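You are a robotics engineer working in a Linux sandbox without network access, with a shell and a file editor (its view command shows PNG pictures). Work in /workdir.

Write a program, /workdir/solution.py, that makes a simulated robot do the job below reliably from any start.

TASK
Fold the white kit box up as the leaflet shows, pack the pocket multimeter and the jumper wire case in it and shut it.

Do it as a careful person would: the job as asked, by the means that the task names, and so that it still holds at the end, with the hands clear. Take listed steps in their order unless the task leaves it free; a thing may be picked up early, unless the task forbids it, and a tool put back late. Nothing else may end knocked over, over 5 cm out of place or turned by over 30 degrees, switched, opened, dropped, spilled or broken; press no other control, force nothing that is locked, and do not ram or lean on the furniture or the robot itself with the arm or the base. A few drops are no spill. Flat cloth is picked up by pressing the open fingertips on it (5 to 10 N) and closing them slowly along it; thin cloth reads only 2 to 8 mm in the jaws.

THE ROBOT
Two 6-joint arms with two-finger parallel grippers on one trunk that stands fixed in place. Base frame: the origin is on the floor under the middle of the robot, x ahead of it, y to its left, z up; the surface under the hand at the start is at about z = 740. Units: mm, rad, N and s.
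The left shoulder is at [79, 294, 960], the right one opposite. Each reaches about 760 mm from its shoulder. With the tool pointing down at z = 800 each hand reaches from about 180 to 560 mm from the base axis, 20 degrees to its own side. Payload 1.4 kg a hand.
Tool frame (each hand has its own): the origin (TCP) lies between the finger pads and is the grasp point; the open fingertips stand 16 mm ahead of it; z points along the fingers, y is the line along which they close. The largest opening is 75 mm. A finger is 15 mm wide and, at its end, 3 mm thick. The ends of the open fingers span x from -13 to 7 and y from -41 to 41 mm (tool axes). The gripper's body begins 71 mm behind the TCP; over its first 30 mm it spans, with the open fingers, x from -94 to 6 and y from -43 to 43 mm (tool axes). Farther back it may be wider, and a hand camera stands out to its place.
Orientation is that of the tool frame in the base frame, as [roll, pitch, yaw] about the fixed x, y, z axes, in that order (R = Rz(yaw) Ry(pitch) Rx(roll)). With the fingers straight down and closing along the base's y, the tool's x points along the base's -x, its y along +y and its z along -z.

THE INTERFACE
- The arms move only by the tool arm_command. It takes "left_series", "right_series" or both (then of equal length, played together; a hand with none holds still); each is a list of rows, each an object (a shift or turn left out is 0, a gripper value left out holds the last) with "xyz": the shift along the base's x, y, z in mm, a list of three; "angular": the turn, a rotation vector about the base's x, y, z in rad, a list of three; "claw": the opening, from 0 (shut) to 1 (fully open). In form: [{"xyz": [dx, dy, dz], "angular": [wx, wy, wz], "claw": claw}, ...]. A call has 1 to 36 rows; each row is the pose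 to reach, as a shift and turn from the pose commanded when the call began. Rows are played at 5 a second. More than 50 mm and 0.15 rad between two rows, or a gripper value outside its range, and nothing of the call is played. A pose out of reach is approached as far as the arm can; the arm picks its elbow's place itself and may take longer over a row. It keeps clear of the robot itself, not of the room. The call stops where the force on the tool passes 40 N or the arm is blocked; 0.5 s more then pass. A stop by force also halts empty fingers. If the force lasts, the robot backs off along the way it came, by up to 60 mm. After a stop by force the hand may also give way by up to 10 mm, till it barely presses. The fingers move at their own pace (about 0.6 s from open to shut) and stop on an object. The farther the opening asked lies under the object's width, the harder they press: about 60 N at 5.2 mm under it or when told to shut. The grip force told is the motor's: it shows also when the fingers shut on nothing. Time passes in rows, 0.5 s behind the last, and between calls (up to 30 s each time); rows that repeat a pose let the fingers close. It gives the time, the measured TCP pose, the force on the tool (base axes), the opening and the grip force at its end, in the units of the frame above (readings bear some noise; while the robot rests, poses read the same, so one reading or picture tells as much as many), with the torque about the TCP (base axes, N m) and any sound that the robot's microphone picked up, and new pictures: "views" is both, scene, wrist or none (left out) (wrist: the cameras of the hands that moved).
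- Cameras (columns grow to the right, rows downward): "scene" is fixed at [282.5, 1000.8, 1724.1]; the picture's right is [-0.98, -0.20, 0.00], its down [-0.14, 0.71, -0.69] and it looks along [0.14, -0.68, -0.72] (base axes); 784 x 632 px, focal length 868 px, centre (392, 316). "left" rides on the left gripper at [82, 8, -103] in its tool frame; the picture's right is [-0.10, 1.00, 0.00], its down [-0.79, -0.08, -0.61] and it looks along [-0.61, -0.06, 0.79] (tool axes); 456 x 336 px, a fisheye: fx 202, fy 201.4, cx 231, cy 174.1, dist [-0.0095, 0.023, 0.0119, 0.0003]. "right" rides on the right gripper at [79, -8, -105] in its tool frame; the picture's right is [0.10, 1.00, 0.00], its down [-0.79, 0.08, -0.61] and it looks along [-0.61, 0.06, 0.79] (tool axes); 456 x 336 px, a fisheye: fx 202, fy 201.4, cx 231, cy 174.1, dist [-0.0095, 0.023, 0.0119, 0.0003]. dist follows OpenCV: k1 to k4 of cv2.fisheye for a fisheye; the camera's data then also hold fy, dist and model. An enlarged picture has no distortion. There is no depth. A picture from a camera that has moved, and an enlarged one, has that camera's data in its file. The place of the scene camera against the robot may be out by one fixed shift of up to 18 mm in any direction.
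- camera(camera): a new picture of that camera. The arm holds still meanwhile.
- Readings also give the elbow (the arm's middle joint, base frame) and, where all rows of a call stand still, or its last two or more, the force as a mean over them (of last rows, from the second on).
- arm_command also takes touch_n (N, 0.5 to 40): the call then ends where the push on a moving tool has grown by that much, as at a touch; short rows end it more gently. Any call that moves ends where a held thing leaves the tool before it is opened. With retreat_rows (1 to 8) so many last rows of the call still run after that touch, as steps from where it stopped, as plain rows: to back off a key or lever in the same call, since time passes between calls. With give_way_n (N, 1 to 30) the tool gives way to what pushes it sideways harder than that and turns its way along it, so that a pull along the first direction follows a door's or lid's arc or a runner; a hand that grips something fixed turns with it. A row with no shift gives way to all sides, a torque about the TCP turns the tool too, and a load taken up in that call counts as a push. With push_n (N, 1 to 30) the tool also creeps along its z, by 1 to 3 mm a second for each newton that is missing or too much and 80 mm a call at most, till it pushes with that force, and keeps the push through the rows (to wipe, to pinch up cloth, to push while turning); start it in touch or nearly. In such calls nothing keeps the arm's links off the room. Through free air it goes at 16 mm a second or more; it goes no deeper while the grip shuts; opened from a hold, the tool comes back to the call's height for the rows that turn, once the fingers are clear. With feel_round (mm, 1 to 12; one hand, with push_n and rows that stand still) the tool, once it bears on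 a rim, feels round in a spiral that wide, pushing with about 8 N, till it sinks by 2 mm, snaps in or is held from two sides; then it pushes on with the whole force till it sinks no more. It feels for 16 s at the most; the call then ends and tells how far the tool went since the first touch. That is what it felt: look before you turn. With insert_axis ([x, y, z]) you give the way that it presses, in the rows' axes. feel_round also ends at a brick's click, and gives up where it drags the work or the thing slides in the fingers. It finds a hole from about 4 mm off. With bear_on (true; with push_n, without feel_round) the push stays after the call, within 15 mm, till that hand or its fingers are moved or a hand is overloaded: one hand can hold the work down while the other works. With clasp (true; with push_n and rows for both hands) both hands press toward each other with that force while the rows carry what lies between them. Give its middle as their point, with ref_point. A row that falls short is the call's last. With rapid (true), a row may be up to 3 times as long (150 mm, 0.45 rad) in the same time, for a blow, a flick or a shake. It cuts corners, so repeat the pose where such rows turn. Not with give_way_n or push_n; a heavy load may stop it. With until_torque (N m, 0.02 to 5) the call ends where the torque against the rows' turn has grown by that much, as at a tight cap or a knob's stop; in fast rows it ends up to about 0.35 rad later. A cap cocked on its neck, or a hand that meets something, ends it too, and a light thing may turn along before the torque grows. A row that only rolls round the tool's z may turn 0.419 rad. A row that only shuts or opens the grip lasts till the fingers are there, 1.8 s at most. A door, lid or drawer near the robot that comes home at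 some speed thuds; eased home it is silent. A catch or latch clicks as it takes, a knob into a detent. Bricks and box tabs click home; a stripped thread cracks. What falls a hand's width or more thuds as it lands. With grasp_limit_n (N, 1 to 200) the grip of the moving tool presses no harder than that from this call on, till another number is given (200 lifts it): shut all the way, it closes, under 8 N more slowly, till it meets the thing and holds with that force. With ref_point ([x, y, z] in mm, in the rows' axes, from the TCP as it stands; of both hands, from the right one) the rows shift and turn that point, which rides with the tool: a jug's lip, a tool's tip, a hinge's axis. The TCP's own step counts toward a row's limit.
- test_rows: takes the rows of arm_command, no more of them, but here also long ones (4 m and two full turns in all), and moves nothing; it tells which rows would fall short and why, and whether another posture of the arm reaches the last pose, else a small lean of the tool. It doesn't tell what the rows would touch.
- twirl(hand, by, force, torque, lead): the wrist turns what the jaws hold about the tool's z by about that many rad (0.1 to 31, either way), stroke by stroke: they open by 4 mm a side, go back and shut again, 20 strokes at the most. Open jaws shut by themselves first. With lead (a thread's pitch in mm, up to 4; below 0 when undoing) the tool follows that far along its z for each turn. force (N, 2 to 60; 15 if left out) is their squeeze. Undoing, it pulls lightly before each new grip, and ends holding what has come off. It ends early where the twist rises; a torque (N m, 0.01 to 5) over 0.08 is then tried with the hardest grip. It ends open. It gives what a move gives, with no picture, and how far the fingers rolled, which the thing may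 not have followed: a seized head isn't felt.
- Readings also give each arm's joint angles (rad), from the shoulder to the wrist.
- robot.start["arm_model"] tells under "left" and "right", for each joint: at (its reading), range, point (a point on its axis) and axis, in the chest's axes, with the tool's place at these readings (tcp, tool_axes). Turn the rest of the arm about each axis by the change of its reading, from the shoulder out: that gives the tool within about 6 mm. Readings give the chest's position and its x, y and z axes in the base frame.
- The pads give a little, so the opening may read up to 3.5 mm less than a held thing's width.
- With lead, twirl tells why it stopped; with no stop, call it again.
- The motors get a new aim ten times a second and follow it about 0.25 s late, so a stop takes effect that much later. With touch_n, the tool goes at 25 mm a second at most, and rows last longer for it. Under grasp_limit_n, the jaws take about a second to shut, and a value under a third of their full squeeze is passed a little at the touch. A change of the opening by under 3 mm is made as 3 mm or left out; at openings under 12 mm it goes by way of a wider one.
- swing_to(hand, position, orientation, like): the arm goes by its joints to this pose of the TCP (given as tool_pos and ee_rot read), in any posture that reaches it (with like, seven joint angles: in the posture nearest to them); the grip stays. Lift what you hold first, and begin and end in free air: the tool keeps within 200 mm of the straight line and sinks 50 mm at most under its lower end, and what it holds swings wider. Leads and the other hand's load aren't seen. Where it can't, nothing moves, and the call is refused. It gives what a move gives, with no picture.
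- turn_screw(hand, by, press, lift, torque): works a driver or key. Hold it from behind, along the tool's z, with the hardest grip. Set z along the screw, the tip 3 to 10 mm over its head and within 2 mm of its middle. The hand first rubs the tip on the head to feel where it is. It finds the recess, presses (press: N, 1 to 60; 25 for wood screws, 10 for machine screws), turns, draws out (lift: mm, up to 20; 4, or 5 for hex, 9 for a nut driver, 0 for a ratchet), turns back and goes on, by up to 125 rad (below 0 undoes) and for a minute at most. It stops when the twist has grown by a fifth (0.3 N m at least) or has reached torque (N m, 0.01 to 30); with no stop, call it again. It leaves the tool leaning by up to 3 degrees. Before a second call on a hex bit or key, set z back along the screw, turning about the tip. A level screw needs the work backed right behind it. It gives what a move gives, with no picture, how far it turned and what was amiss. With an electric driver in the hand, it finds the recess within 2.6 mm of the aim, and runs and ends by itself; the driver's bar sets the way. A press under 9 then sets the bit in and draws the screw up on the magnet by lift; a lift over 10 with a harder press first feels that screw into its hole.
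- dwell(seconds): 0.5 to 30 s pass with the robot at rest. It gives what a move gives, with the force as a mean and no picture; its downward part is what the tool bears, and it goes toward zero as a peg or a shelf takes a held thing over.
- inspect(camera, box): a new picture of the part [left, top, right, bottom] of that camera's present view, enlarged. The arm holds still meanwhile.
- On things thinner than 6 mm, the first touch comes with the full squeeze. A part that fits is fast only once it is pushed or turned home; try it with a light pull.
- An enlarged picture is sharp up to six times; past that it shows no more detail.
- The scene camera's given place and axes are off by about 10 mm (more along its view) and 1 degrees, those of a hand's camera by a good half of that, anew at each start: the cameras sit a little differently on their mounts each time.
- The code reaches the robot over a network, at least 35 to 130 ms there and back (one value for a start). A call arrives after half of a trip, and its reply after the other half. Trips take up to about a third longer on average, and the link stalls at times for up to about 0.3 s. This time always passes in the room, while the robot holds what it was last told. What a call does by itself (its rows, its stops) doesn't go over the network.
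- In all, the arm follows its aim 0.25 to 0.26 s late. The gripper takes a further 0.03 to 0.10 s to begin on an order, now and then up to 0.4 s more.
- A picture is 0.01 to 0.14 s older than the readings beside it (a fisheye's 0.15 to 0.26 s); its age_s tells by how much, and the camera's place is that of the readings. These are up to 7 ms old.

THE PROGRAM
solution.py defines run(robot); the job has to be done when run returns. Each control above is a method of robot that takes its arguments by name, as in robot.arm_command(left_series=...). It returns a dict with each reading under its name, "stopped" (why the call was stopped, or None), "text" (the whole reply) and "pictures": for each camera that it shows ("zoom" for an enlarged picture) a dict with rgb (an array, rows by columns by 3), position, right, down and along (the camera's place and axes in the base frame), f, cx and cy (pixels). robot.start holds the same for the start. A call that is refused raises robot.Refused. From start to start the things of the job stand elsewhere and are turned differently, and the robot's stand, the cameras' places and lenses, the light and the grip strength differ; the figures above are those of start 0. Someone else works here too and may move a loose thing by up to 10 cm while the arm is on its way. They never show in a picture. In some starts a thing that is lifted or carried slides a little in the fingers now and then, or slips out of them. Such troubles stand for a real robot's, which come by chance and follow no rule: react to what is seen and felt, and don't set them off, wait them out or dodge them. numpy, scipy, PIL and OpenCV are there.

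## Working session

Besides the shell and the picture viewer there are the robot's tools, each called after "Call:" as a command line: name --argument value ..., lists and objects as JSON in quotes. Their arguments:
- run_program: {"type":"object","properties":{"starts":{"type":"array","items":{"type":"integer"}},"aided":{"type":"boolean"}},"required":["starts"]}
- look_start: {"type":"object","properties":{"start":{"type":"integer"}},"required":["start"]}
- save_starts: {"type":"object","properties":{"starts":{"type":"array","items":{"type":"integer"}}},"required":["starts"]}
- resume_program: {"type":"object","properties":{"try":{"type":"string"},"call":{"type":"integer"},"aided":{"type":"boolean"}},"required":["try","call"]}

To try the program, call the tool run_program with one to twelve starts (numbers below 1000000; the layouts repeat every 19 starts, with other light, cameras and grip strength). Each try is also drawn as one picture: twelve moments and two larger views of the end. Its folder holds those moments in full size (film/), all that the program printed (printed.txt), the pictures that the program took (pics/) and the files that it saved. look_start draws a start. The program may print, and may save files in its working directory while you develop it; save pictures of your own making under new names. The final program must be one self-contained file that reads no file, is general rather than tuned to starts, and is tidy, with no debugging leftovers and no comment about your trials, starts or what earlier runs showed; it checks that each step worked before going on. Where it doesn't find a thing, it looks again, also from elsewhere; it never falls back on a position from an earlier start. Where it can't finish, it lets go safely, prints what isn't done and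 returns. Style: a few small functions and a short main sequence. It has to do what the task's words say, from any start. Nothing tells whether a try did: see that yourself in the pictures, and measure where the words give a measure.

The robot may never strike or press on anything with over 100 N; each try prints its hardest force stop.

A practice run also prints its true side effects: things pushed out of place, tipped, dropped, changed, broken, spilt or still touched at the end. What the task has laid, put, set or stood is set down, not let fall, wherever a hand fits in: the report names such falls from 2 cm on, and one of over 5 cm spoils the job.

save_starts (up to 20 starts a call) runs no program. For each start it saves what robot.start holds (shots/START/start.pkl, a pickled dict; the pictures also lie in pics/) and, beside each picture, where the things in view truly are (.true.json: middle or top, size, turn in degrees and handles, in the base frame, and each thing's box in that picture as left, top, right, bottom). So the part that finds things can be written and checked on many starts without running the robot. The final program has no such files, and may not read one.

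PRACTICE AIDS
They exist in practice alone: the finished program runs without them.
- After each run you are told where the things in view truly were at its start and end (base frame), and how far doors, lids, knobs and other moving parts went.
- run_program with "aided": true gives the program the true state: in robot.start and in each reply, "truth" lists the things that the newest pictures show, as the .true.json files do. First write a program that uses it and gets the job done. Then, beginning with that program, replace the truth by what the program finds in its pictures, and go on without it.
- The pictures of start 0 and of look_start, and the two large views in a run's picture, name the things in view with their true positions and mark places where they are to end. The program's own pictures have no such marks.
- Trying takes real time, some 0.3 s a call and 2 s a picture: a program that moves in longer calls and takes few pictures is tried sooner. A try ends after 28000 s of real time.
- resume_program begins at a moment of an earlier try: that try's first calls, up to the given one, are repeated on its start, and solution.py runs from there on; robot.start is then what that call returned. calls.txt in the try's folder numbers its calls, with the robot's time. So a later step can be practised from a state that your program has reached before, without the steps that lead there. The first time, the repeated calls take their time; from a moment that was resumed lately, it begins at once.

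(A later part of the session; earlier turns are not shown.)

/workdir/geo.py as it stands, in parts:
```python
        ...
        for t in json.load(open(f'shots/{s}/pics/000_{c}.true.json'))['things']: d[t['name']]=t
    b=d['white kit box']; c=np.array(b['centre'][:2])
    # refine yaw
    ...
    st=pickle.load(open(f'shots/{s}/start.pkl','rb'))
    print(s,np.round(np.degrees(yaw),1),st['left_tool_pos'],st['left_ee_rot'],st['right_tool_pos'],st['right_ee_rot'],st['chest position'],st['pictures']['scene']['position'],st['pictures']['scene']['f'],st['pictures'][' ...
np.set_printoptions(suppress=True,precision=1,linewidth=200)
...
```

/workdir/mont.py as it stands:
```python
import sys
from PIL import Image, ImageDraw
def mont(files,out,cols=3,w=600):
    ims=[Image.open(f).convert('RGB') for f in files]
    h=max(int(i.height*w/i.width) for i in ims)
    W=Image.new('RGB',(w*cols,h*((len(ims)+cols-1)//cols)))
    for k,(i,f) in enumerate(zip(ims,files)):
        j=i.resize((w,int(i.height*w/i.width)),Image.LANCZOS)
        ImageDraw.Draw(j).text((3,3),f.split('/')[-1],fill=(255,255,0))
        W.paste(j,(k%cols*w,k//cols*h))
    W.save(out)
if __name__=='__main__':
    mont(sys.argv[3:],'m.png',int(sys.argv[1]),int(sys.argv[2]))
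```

View /workdir/m.png

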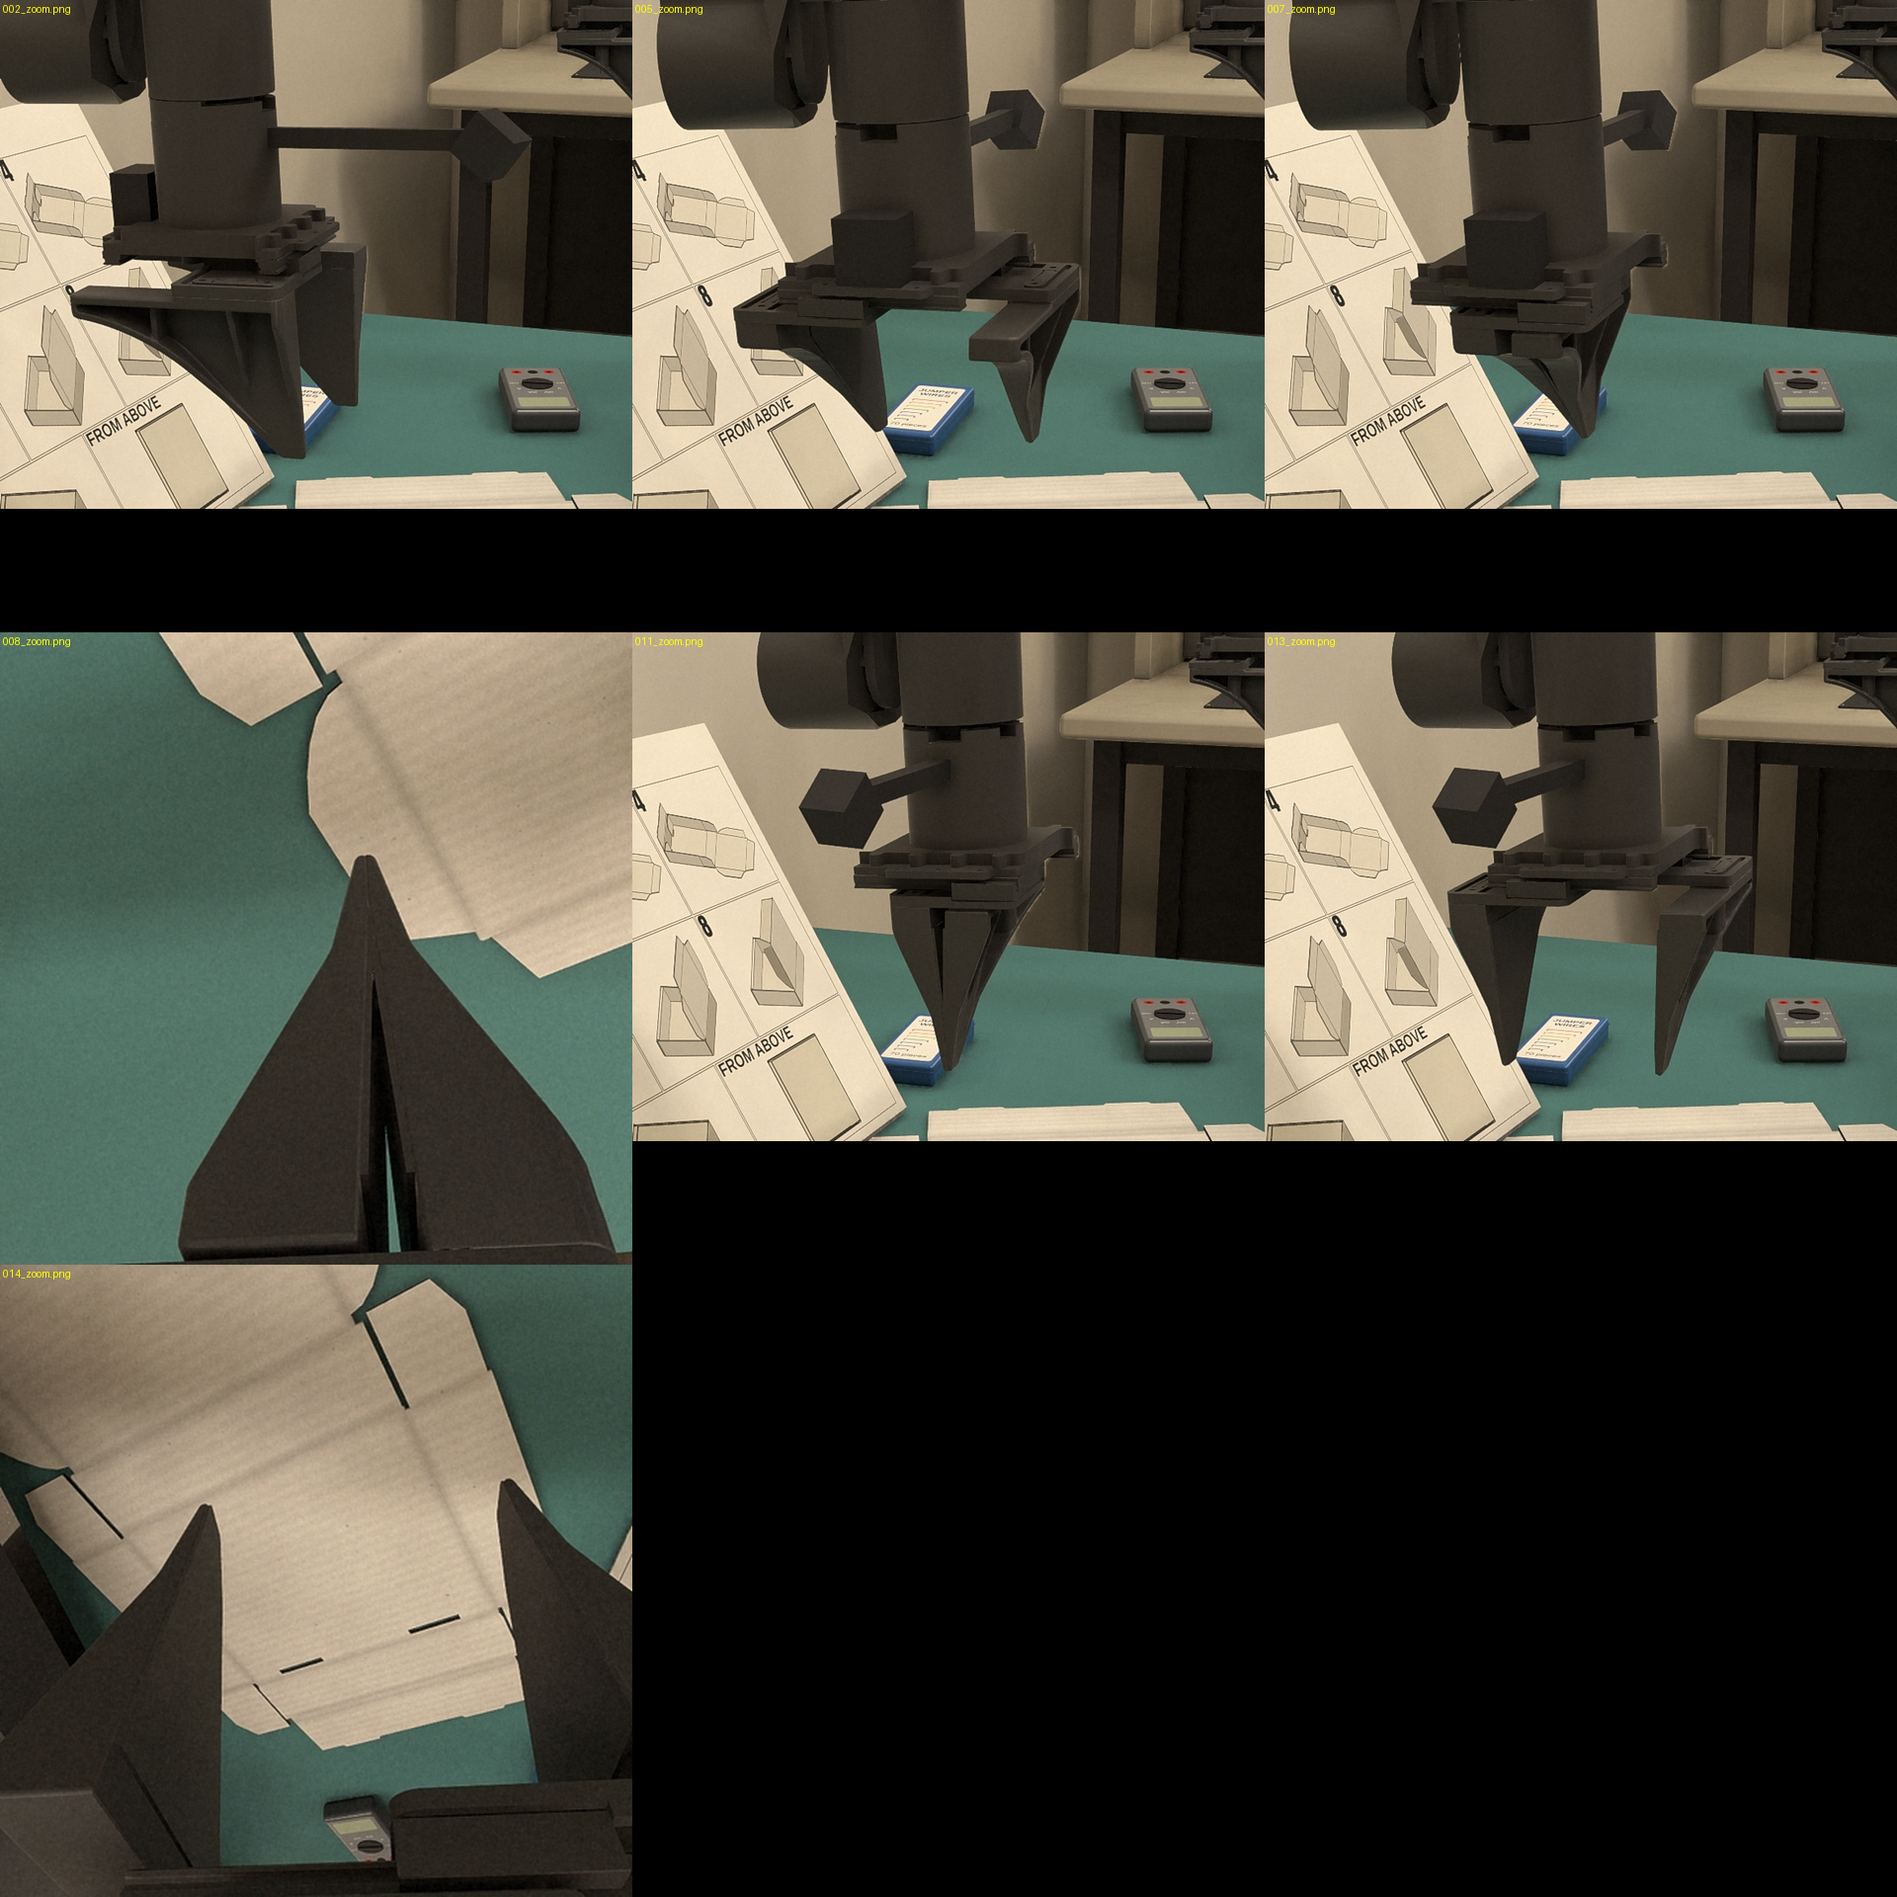

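```bash
mkdir -p /workdir/dev; cd /workdir/dev; cat > kin.py <<'EOF'
import numpy as np
from scipy.spatial.transform import Rotation as Rot
def rot(v): return Rot.from_rotvec(v).as_matrix()
def rotvec(R): return Rot.from_matrix(R).as_rotvec()
def pose(R=np.eye(3),p=(0,0,0)):
    T=np.eye(4);T[:3,:3]=R;T[:3,3]=p;return T
def inv(T):
    R=T[:3,:3].T; return pose(R,-R@T[:3,3])
def turn(axis,ang,pt=(0,0,0)):
    R=rot(np.array(axis,float)*ang); pt=np.array(pt,float); return pose(R,pt-R@pt)
def app(T,p): return np.asarray(p)@T[:3,:3].T+T[:3,3]
def unit(v): v=np.asarray(v,float); return v/np.linalg.norm(v)
def frame(z,x):
    z=unit(z);x=np.array(x,float);x=unit(x-z*(x@z));return np.stack([x,np.cross(z,x),z],1)
def reading(r,h): return pose(Rot.from_euler('xyz',r[h+'_ee_rot']).as_matrix(),r[h+'_tool_pos'])
# geometry of the arm
L1,L2,L3,LT,OFF=264.0,252.2,74.1,166.0,44.5
def ik(T,h):
    """joint angles [j1,j2,j3,j4,j5,j6] (reading convention) or None"""
    s=1 if h=='left' else -1
    x,z=T[:3,0],T[:3,2]
    W=T[:3,3]-LT*z-OFF*x-np.array([60,300*s,960.])
    az=np.arctan2(W[1],W[0]); rad=np.array([np.cos(az),np.sin(az),0]); n=np.array([-rad[1],rad[0],0])
    zn=z@n; d=unit(z-zn*n)   # direction of link 4
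    pitch=np.arctan2(d@rad,d[2])%(2*np.pi)
    P=W-L3*d; r=P@rad-20; zz=P[2]
    D=np.hypot(r,zz)
    c=(D*D-L1*L1-L2*L2)/(2*L1*L2)
    if abs(c)>1: return None
    e=np.arccos(c)
    j2=np.arctan2(r,zz)-np.arctan2(L2*np.sin(e),L1+L2*np.cos(e))
    j3=e+np.arctan2(60,245)
    j4=pitch-j2-j3
    j5=np.pi/2+np.arcsin(zn)*(-s)*SG
    x0=np.cross(n,d) # radial inward when tool is down
    y0=np.cross(z,x0)
    j6=np.arctan2(x@y0,x@x0)*(-s)
    return np.array([-s*az,j2,j3,j4,j5,j6])
SG=1
LIM=np.array([[-2.583,3.019],[-1.536,2.059],[0.035,3.054],[-1.536,1.536],[0.035,3.107],[-2.059,2.059]])
def margin(T,h):
    q=ik(T,h)
    if q is None: return -9
    m=np.minimum(q-LIM[:,0],LIM[:,1]-q); m[2]=min(m[2],q[2]-0.45)
    return m.min()
def fk(model,q,links=False):
    T=np.eye(4);out=[]
    for i,j in enumerate([0,1,3,4,5,6]):
        T=T@turn(unit(model['axis'][j]),q[i]-model['at'][j],model['point'][j]); out.append(T)
    U,_,V=np.linalg.svd(np.array(model['tool_axes']).T)
    return pose(p=(0,0,960))@T@pose(U@V,model['tcp'])
if __name__=='__main__':
    import pickle
    np.set_printoptions(suppress=True,precision=3)
    st=pickle.load(open('../shots/3/start.pkl','rb'))
    for h in ['left','right']:
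        m=st['arm_model'][h]
        print(ik(reading(st,h),h),st[h+'_joint angles'])
        for k in range(3):
            q=np.array([.3,.6,1.7,.7,1.57,0])+np.random.uniform(-.5,.5,6)
            print(q,ik(fk(m,q),h)-q)
EOF
python3 kin.py
```

```text
[-0.051  0.199  1.722  1.223  1.567 -0.056] [-0.052, 0.197, 0.0, 1.724, 1.223, 1.574, -0.056]
[0.712 0.172 1.798 0.401 1.738 0.345] [-0.001  0.002 -0.003  0.001 -0.333 -0.   ]
[0.295 0.91  1.498 0.333 1.428 0.347] [-0.     0.002 -0.004  0.002  0.287 -0.   ]
[ 0.269  0.989  1.989  0.79   1.54  -0.199] [ 0.     0.002 -0.002 -0.     0.062  0.   ]
[-0.35   0.104  1.697  1.335  1.56  -0.346] [-0.351, 0.101, 0.0, 1.698, 1.337, 1.581, -0.347]
[-0.175  1.018  1.404  1.141  1.46   0.491] [-0.001  0.002 -0.002  0.     0.221 -0.001]
[0.541 0.386 1.627 0.758 1.817 0.105] [-0.     0.002 -0.003  0.001 -0.491 -0.001]
[ 0.762  1.048  1.511  0.242  1.672 -0.161] [ 0.     0.002 -0.004  0.002 -0.202 -0.   ]
```

```bash
cd /workdir/dev; sed -i 's/^SG=1/SG=-1/' kin.py; python3 kin.py | head -3
cat > lib.py <<'EOF'
import numpy as np, pickle
from kin import *
np.set_printoptions(suppress=True,precision=1,linewidth=200)
H=('left','right')
def interp(A,B,s):
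    return pose(rot(rotvec(B[:3,:3]@A[:3,:3].T)*s)@A[:3,:3],A[:3,3]+(B[:3,3]-A[:3,3])*s)
def steps(A,B,v,w):
    return max(1,int(np.ceil(max(np.linalg.norm(B[:3,3]-A[:3,3])/v,np.linalg.norm(rotvec(B[:3,:3]@A[:3,:3].T))/w))))
class Bot:
    def __init__(s,robot):
        s.robot=robot; s.r=robot.start; s.cmd={h:reading(s.r,h) for h in H}; s.truth={}; s.note(s.r); s.log=[]
    def note(s,r):
        for t in r.get('truth',[]) or []: s.truth[t['name'].replace('white kit box','').strip() or 'box']=t
        if 'left_tool_pos' in r: s.r=r
        return r
    def at(s,h): return reading(s.r,h)
    def dense(s,h,path,v,w):
        out=[];A=s.cmd[h]
        for B in path:
            n=steps(A,B,v,w); out+=[interp(A,B,(i+1)/n) for i in range(n)]; A=B
        return out
    def move(s,left=None,right=None,v=30,w=0.12,claw=None,hold=0,**kw):
        P={h:s.dense(h,p if isinstance(p,list) else [p],v,w) for h,p in (('left',left),('right',right)) if p is not None}
        n=max(map(len,P.values()))+hold
        for h in P: P[h]+= [P[h][-1]]*(n-len(P[h]))
        views=kw.pop('views',None)
        for i in range(0,n,36):
            a={}
            for h in P:
                A=s.cmd[h]
                a[h+'_series']=[{'xyz':list(map(float,B[:3,3]-A[:3,3])),'angular':list(map(float,rotvec(B[:3,:3]@A[:3,:3].T)))} for B in P[h][i:i+36]]
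                if claw is not None:
                    c=claw[h] if isinstance(claw,dict) else claw
                    for row in a[h+'_series']: row['claw']=c
            if views and i+36>=n: a['views']=views
            r=s.note(s.robot.arm_command(**a,**kw))
            for h in P: s.cmd[h]=P[h][i:i+36][-1]
            if r['stopped']:
                print('STOPPED',r['stopped'])
                for h in P: s.cmd[h]=s.at(h)
                break
        extra=[l for l in r['text'].split('\n') if not l.startswith(('time_s','left_','right_','chest','left joints','right joints'))]
        if extra: print('  TEXT',extra)
        return r
    def show(s,h,tag=''):
        A=s.at(h);C=s.cmd[h]
        print(tag,h,'t',s.r['time_s'],'at',A[:3,3],'err',A[:3,3]-C[:3,3],'deg',np.degrees(rotvec(A[:3,:3]@C[:3,:3].T)),'F',s.r[h+'_contact_force'],'w',s.r[h+'_gripper_width'],s.r[h+'_gripper_force'])
    def cam(s,c): return s.note(s.robot.camera(camera=c))['pictures'][c]
    def zoom(s,c,box): return s.note(s.robot.inspect(camera=c,box=[int(b) for b in box]))['pictures']['zoom']
    def look(s,p,size=150):
        c=s.scene; d=np.array(p)-c['position']; z=d@c['along']
        x,y=d@c['right']/z*c['f']+c['cx'],d@c['down']/z*c['f']+c['cy']; k=size/z*c['f']
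        return s.zoom('scene',[max(0,x-k),max(0,y-.8*k),min(784,x+k),min(632,y+.8*k)])
    def angles(s,tag=''):
        print(tag,{k:t['now'] for k,t in s.truth.items() if 'now' in t and abs(t['now'])>0.5},s.truth['box']['centre'],s.truth['box']['yaw'],s.truth['box']['tilt'])
def tool(p,z=(0,0,-1),x=(-1,0,0),tip=(0,0,16)):
    R=frame(z,x); return pose(R,np.array(p,float)-R@np.array(tip,float))
def shift(T,d): return pose(p=d)@T
EOF
cd ..; cat > solution.py <<'EOF'
import sys; sys.path.insert(0,'/workdir/dev')
from lib import *
def run(robot):
    b=Bot(robot); b.scene=robot.start['pictures']['scene']
    t=b.truth['box']; B=pose(rot([0,0,np.radians(4.7)]),[408,105,740])
    data=[]
    rng=np.random.default_rng(0)
    for h in H:
        home=b.cmd[h].copy()
        for k in range(14):
            while True:
                p=[rng.uniform(-100,80),rng.uniform(-100,200) if h=='left' else rng.uniform(-180,50),rng.uniform(25,150)]
                R=rot(rng.normal(0,.3,3)*[1,1,0])@rot([0,0,rng.uniform(-1.7,1.7)])
                T=B@tool(p,R@[0,0,-1],R@[-1,0,0])
                if margin(T,h)>.15 and R[2,2]>.8: break
            if k<2: T=B@tool([0,0,120-k*90])
            b.move(**{h:T},v=45,w=.14,hold=1)
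            b.show(h)
            pic=b.cam(h)
            z=b.zoom(h,[101,20,361,260])
            data.append(dict(h=h,r={k:v for k,v in b.r.items() if k not in('pictures','text')},cmd=T,pic=pic,zoom=z))
        b.move(**{h:home},v=45,w=.14)
    pickle.dump(data,open('data.pkl','wb'))
EOF
```

```text
[-0.051  0.199  1.722  1.223  1.575 -0.056] [-0.052, 0.197, 0.0, 1.724, 1.223, 1.574, -0.056]
[0.512 0.574 2.017 0.532 1.805 0.034] [-0.     0.002 -0.003  0.    -0.    -0.   ]
[ 0.62   0.198  1.367  0.463  1.297 -0.037] [ 0.     0.002 -0.004  0.002  0.     0.   ]
```

Call:
run_program --starts '[15]' --aided true

```text
start 15: the program ran to its end; ended at 73 s after 86 calls; force stops 0; side effects: none; picture: runs/005_start15/film.png
truly, at the start (base frame, mm): white kit box middle [408.0, 105.0, 741.0], turned 5.0 degrees; pocket multimeter middle [339.0, -268.0, 751.0], turned -165.0 degrees; white kit box inside top [408.0, 107.0, 743.0], turned 5.0 degrees; jumper wire case middle [467.0, -211.0, 749.0], turned 131.0 degrees; white kit box inner wall middle [421.0, -53.0, 741.0], turned to 0.0 degrees (shut 90.0, open 0.0); white kit box wall top middle [419.0, -26.0, 741.0], turned to -0.0 degrees (shut 90.0, open 0.0); white kit box left front ear middle [297.0, -12.0, 741.0], turned to -0.0 degrees (shut 90.0, open 0.0); white kit box lid flap middle [383.0, 405.0, 741.0], turned to 0.0 degrees (shut 90.0, open 0.0); white kit box front wall middle [417.0, 0.0, 741.0], turned to -0.0 degrees (shut 90.0, open 0.0); white kit box left lid wing middle [281.0, 304.0, 741.0], turned to 0.0 degrees (shut 90.0, open 0.0); white kit box lid middle [391.0, 310.0, 741.0], turned to 0.0 degrees (shut 90.0, open 0.0); white kit box right front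 ear middle [537.0, 8.0, 741.0], turned to -0.0 degrees (shut 90.0, open 0.0); white kit box left back ear middle [280.0, 200.0, 741.0], turned to 0.0 degrees (shut 90.0, open 0.0); white kit box left side middle [288.0, 95.0, 741.0], turned to 0.0 degrees (shut 90.0, open 0.0); white kit box right lid wing middle [501.0, 322.0, 741.0], turned to 0.0 degrees (shut 90.0, open 0.0); white kit box back wall middle [399.0, 210.0, 741.0], turned to -0.0 degrees (shut 90.0, open 0.0)
truly, at the end (base frame, mm): white kit box middle [408.0, 105.0, 741.0], turned 5.0 degrees; pocket multimeter middle [339.0, -268.0, 751.0], turned -165.0 degrees; white kit box inside top [408.0, 107.0, 743.0], turned 5.0 degrees; jumper wire case middle [467.0, -211.0, 749.0], turned 131.0 degrees; white kit box lid flap middle [383.0, 405.0, 741.0], turned to 0.0 degrees (shut 90.0, open 0.0); white kit box left lid wing middle [281.0, 304.0, 741.0], turned to 0.0 degrees (shut 90.0, open 0.0); white kit box lid middle [391.0, 310.0, 741.0], turned to 0.0 degrees (shut 90.0, open 0.0); white kit box inner wall middle [421.0, -53.0, 741.0], turned to 0.0 degrees (shut 90.0, open 0.0); white kit box wall top middle [419.0, -26.0, 741.0], turned to -0.0 degrees (shut 90.0, open 0.0); white kit box left front ear middle [297.0, -12.0, 741.0], turned to -0.0 degrees (shut 90.0, open 0.0); white kit box left back ear middle [280.0, 200.0, 741.0], turned to 0.0 degrees (shut 90.0, open 0.0); white kit box front wall middle [417.0, 0.0, 741.0], turned to -0.0 degrees (shut 90.0, open 0.0); white kit box right lid wing middle [501.0, 322.0, 741.0], turned to 0.0 degrees (shut 90.0, open 0.0); white kit box back wall middle [399.0, 210.0, 741.0], turned to -0.0 degrees (shut 90.0, open 0.0); white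 kit box right front ear middle [537.0, 8.0, 741.0], turned to -0.0 degrees (shut 90.0, open 0.0); white kit box right back ear middle [519.0, 220.0, 741.0], turned to 0.0 degrees (shut 90.0, open 0.0)
truly, parts that move: white kit box inner wall turns from 90 (shut) to 0 (open) degrees: 0 at the start, 0 to 0 on the way, 0 at the end; white kit box wall top turns from 90 (shut) to 0 (open) degrees: -0 at the start, -0 to -0 on the way, -0 at the end; white kit box left front ear turns from 90 (shut) to 0 (open) degrees: -0 at the start, -0 to -0 on the way, -0 at the end; white kit box lid flap turns from 90 (shut) to 0 (open) degrees: 0 at the start, 0 to 0 on the way, 0 at the end; white kit box front wall turns from 90 (shut) to 0 (open) degrees: -0 at the start, -0 to -0 on the way, -0 at the end; white kit box left lid wing turns from 90 (shut) to 0 (open) degrees: 0 at the start, 0 to 0 on the way, 0 at the end; white kit box lid turns from 90 (shut) to 0 (open) degrees: 0 at the start, 0 to 0 on the way, 0 at the end; white kit box right front ear turns from 90 (shut) to 0 (open) degrees: -0 at the start, -0 to -0 on the way, -0 at the end
left t 21.0 at [363.3 290.7 849.2] err [-0.1 -0.7 -0.6] deg [ 0.4 -0.  -0.2] F [0.7, -0.5, -0.5] w 75.0 0.0
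 left t 22.9 at [330.1  88.5 856.8] err [3.4 1.  3.5] deg [ 0.  -0.2 -0. ] F [-0.2, 1.3, 0.1] w 75.0 0.1
 left t 25.9 at [353.9 293.3 820. ] err [-0.6 -1.4  0.3] deg [-0.1 -0.1  0. ] F [-1.0, 0.9, 0.6] w 75.0 0.1
 left t 29.4 at [442.8  59.2 832. ] err [-0.1 -0.7  1.9] deg [ 0.1 -0.4  0.3] F [-3.0, 1.4, 0.5] w 75.0 0.2
 left t 33.3 at [401.  167.8 788.4] err [-1.5 -0.  -1.7] deg [ 0.4  0.5 -0.2] F [-0.5, -0.8, 0.3] w 75.0 0.1
 left t 35.5 at [480.2 189.1 821.6] err [ 0.1 -1.3  1. ] deg [-0.  -0.3  0.3] F [-1.5, 0.3, -0.3] w 75.0 0.0
 left t 37.2 at [399.9 296.4 788.7] err [-1.6  0.3 -1.2] deg [-0.1  0.6 -0.1] F [-2.1, 0.8, -0.4] w 75.0 0.1
  TEXT ['right hand out of reach, approached as far as the arm can: row 6 (row 6: joint 4 at its end (1 is at the shoulder); short by 38.0 mm and 0.017 rad)']
 right t 41.1 at [411.1  44.7 901.2] err [  3.1 -60.3  25.2] deg [ 5.  -5.2 -1.3] F [-6.4, -5.6, -1.8] w 75.0 0.0
 right t 42.4 at [395.   31.1 807.8] err [-13.  -73.9  21.8] deg [ 0.6 -0.4 -1.4] F [3.7, 3.6, -0.1] w 75.0 0.2
 right t 45.5 at [306.8 -53.2 853. ] err [-15.4 -77.   19.8] deg [ 0.2  0.7 -1.4] F [0.7, 0.9, -0.5] w 75.0 0.1
 right t 48.5 at [ 408.6 -119.4  895. ] err [-15.3 -75.8  23.4] deg [ 0.2 -0.5 -0.9] F [0.2, -0.7, 0.1] w 75.0 0.2
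 right t 51.6 at [366.3 -82.8 917.8] err [-15.5 -76.6  19.5] deg [-0.4  0.2 -1.2] F [0.6, 0.4, 0.0] w 75.0 0.1
 right t 53.9 at [417.8  -5.3 876.6] err [-14.5 -75.4  22.2] deg [ 1.   0.3 -1.3] F [1.2, 0.4, -1.0] w 75.0 0.0
 right t 55.8 at [456.2 -63.2 832.9] err [-17.8 -73.8  22.7] deg [ 0.5 -0.4 -0.9] F [-3.9, -2.3, 0.0] w 75.0 0.0
 right t 57.9 at [ 314.1 -157.6  869.8] err [-15.8 -75.1  18.3] deg [ 0.6  0.2 -1.2] F [0.9, 1.6, 0.0] w 75.0 0.0
 right t 59.7 at [369.1 -99.2 893.8] err [-17.4 -74.8  19.5] deg [ 0.4 -0.3 -1.3] F [-0.4, -0.3, 0.4] w 75.0 0.0
 right t 63.2 at [389.2 -59.9 805.4] err [-14.6 -76.1  21.5] deg [ 0.5  0.5 -1.4] F [-1.1, -0.8, 0.7] w 75.0 0.0
 right t 65.1 at [ 375.1 -109.4  919.8] err [-16.  -76.5  21.8] deg [ 0.3  0.3 -1.5] F [-0.7, -0.9, -1.0] w 75.0 0.1
 right t 66.8 at [335.9  32.7 822.8] err [-12.6 -75.8  21.9] deg [ 0.7  0.5 -1.1] F [-0.7, -0.2, 1.1] w 75.0 0.0
 right t 69.3 at [396.  -98.6 899.7] err [-15.6 -74.7  21.7] deg [ 0.4 -0.3 -1.2] F [3.4, 0.8, 1.0] w 75.0 0.1
 right t 71.2 at [ 354.9 -124.   892.8] err [-15.6 -76.4  24.1] deg [ 0.1 -0.2 -1.1] F [-1.3, 0.1, 0.4] w 75.0 0.2
```

```bash
cd /workdir; ls runs/005_start15/pics/*zoom.png | head -30 | tr '\n' ' '; cat runs/005_start15/pics/002_zoom.json;  python3 mont.py 3 632 $(ls runs/005_start15/pics/*zoom.png | head -6)
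```

```text
runs/005_start15/pics/003_zoom.png runs/005_start15/pics/006_zoom.png runs/005_start15/pics/010_zoom.png runs/005_start15/pics/013_zoom.png runs/005_start15/pics/016_zoom.png runs/005_start15/pics/020_zoom.png runs/005_start15/pics/023_zoom.png runs/005_start15/pics/027_zoom.png runs/005_start15/pics/030_zoom.png runs/005_start15/pics/033_zoom.png runs/005_start15/pics/037_zoom.png runs/005_start15/pics/040_zoom.png runs/005_start15/pics/044_zoom.png runs/005_start15/pics/047_zoom.png runs/005_start15/pics/052_zoom.png runs/005_start15/pics/055_zoom.png runs/005_start15/pics/058_zoom.png runs/005_start15/pics/062_zoom.png runs/005_start15/pics/065_zoom.png runs/005_start15/pics/069_zoom.png runs/005_start15/pics/072_zoom.png runs/005_start15/pics/075_zoom.png runs/005_start15/pics/079_zoom.png runs/005_start15/pics/082_zoom.png runs/005_start15/pics/086_zoom.png runs/005_start15/pics/089_zoom.png runs/005_start15/pics/092_zoom.png runs/005_start15/pics/096_zoom.png cat: runs/005_start15/pics/002_zoom.json: No such file or directory
```

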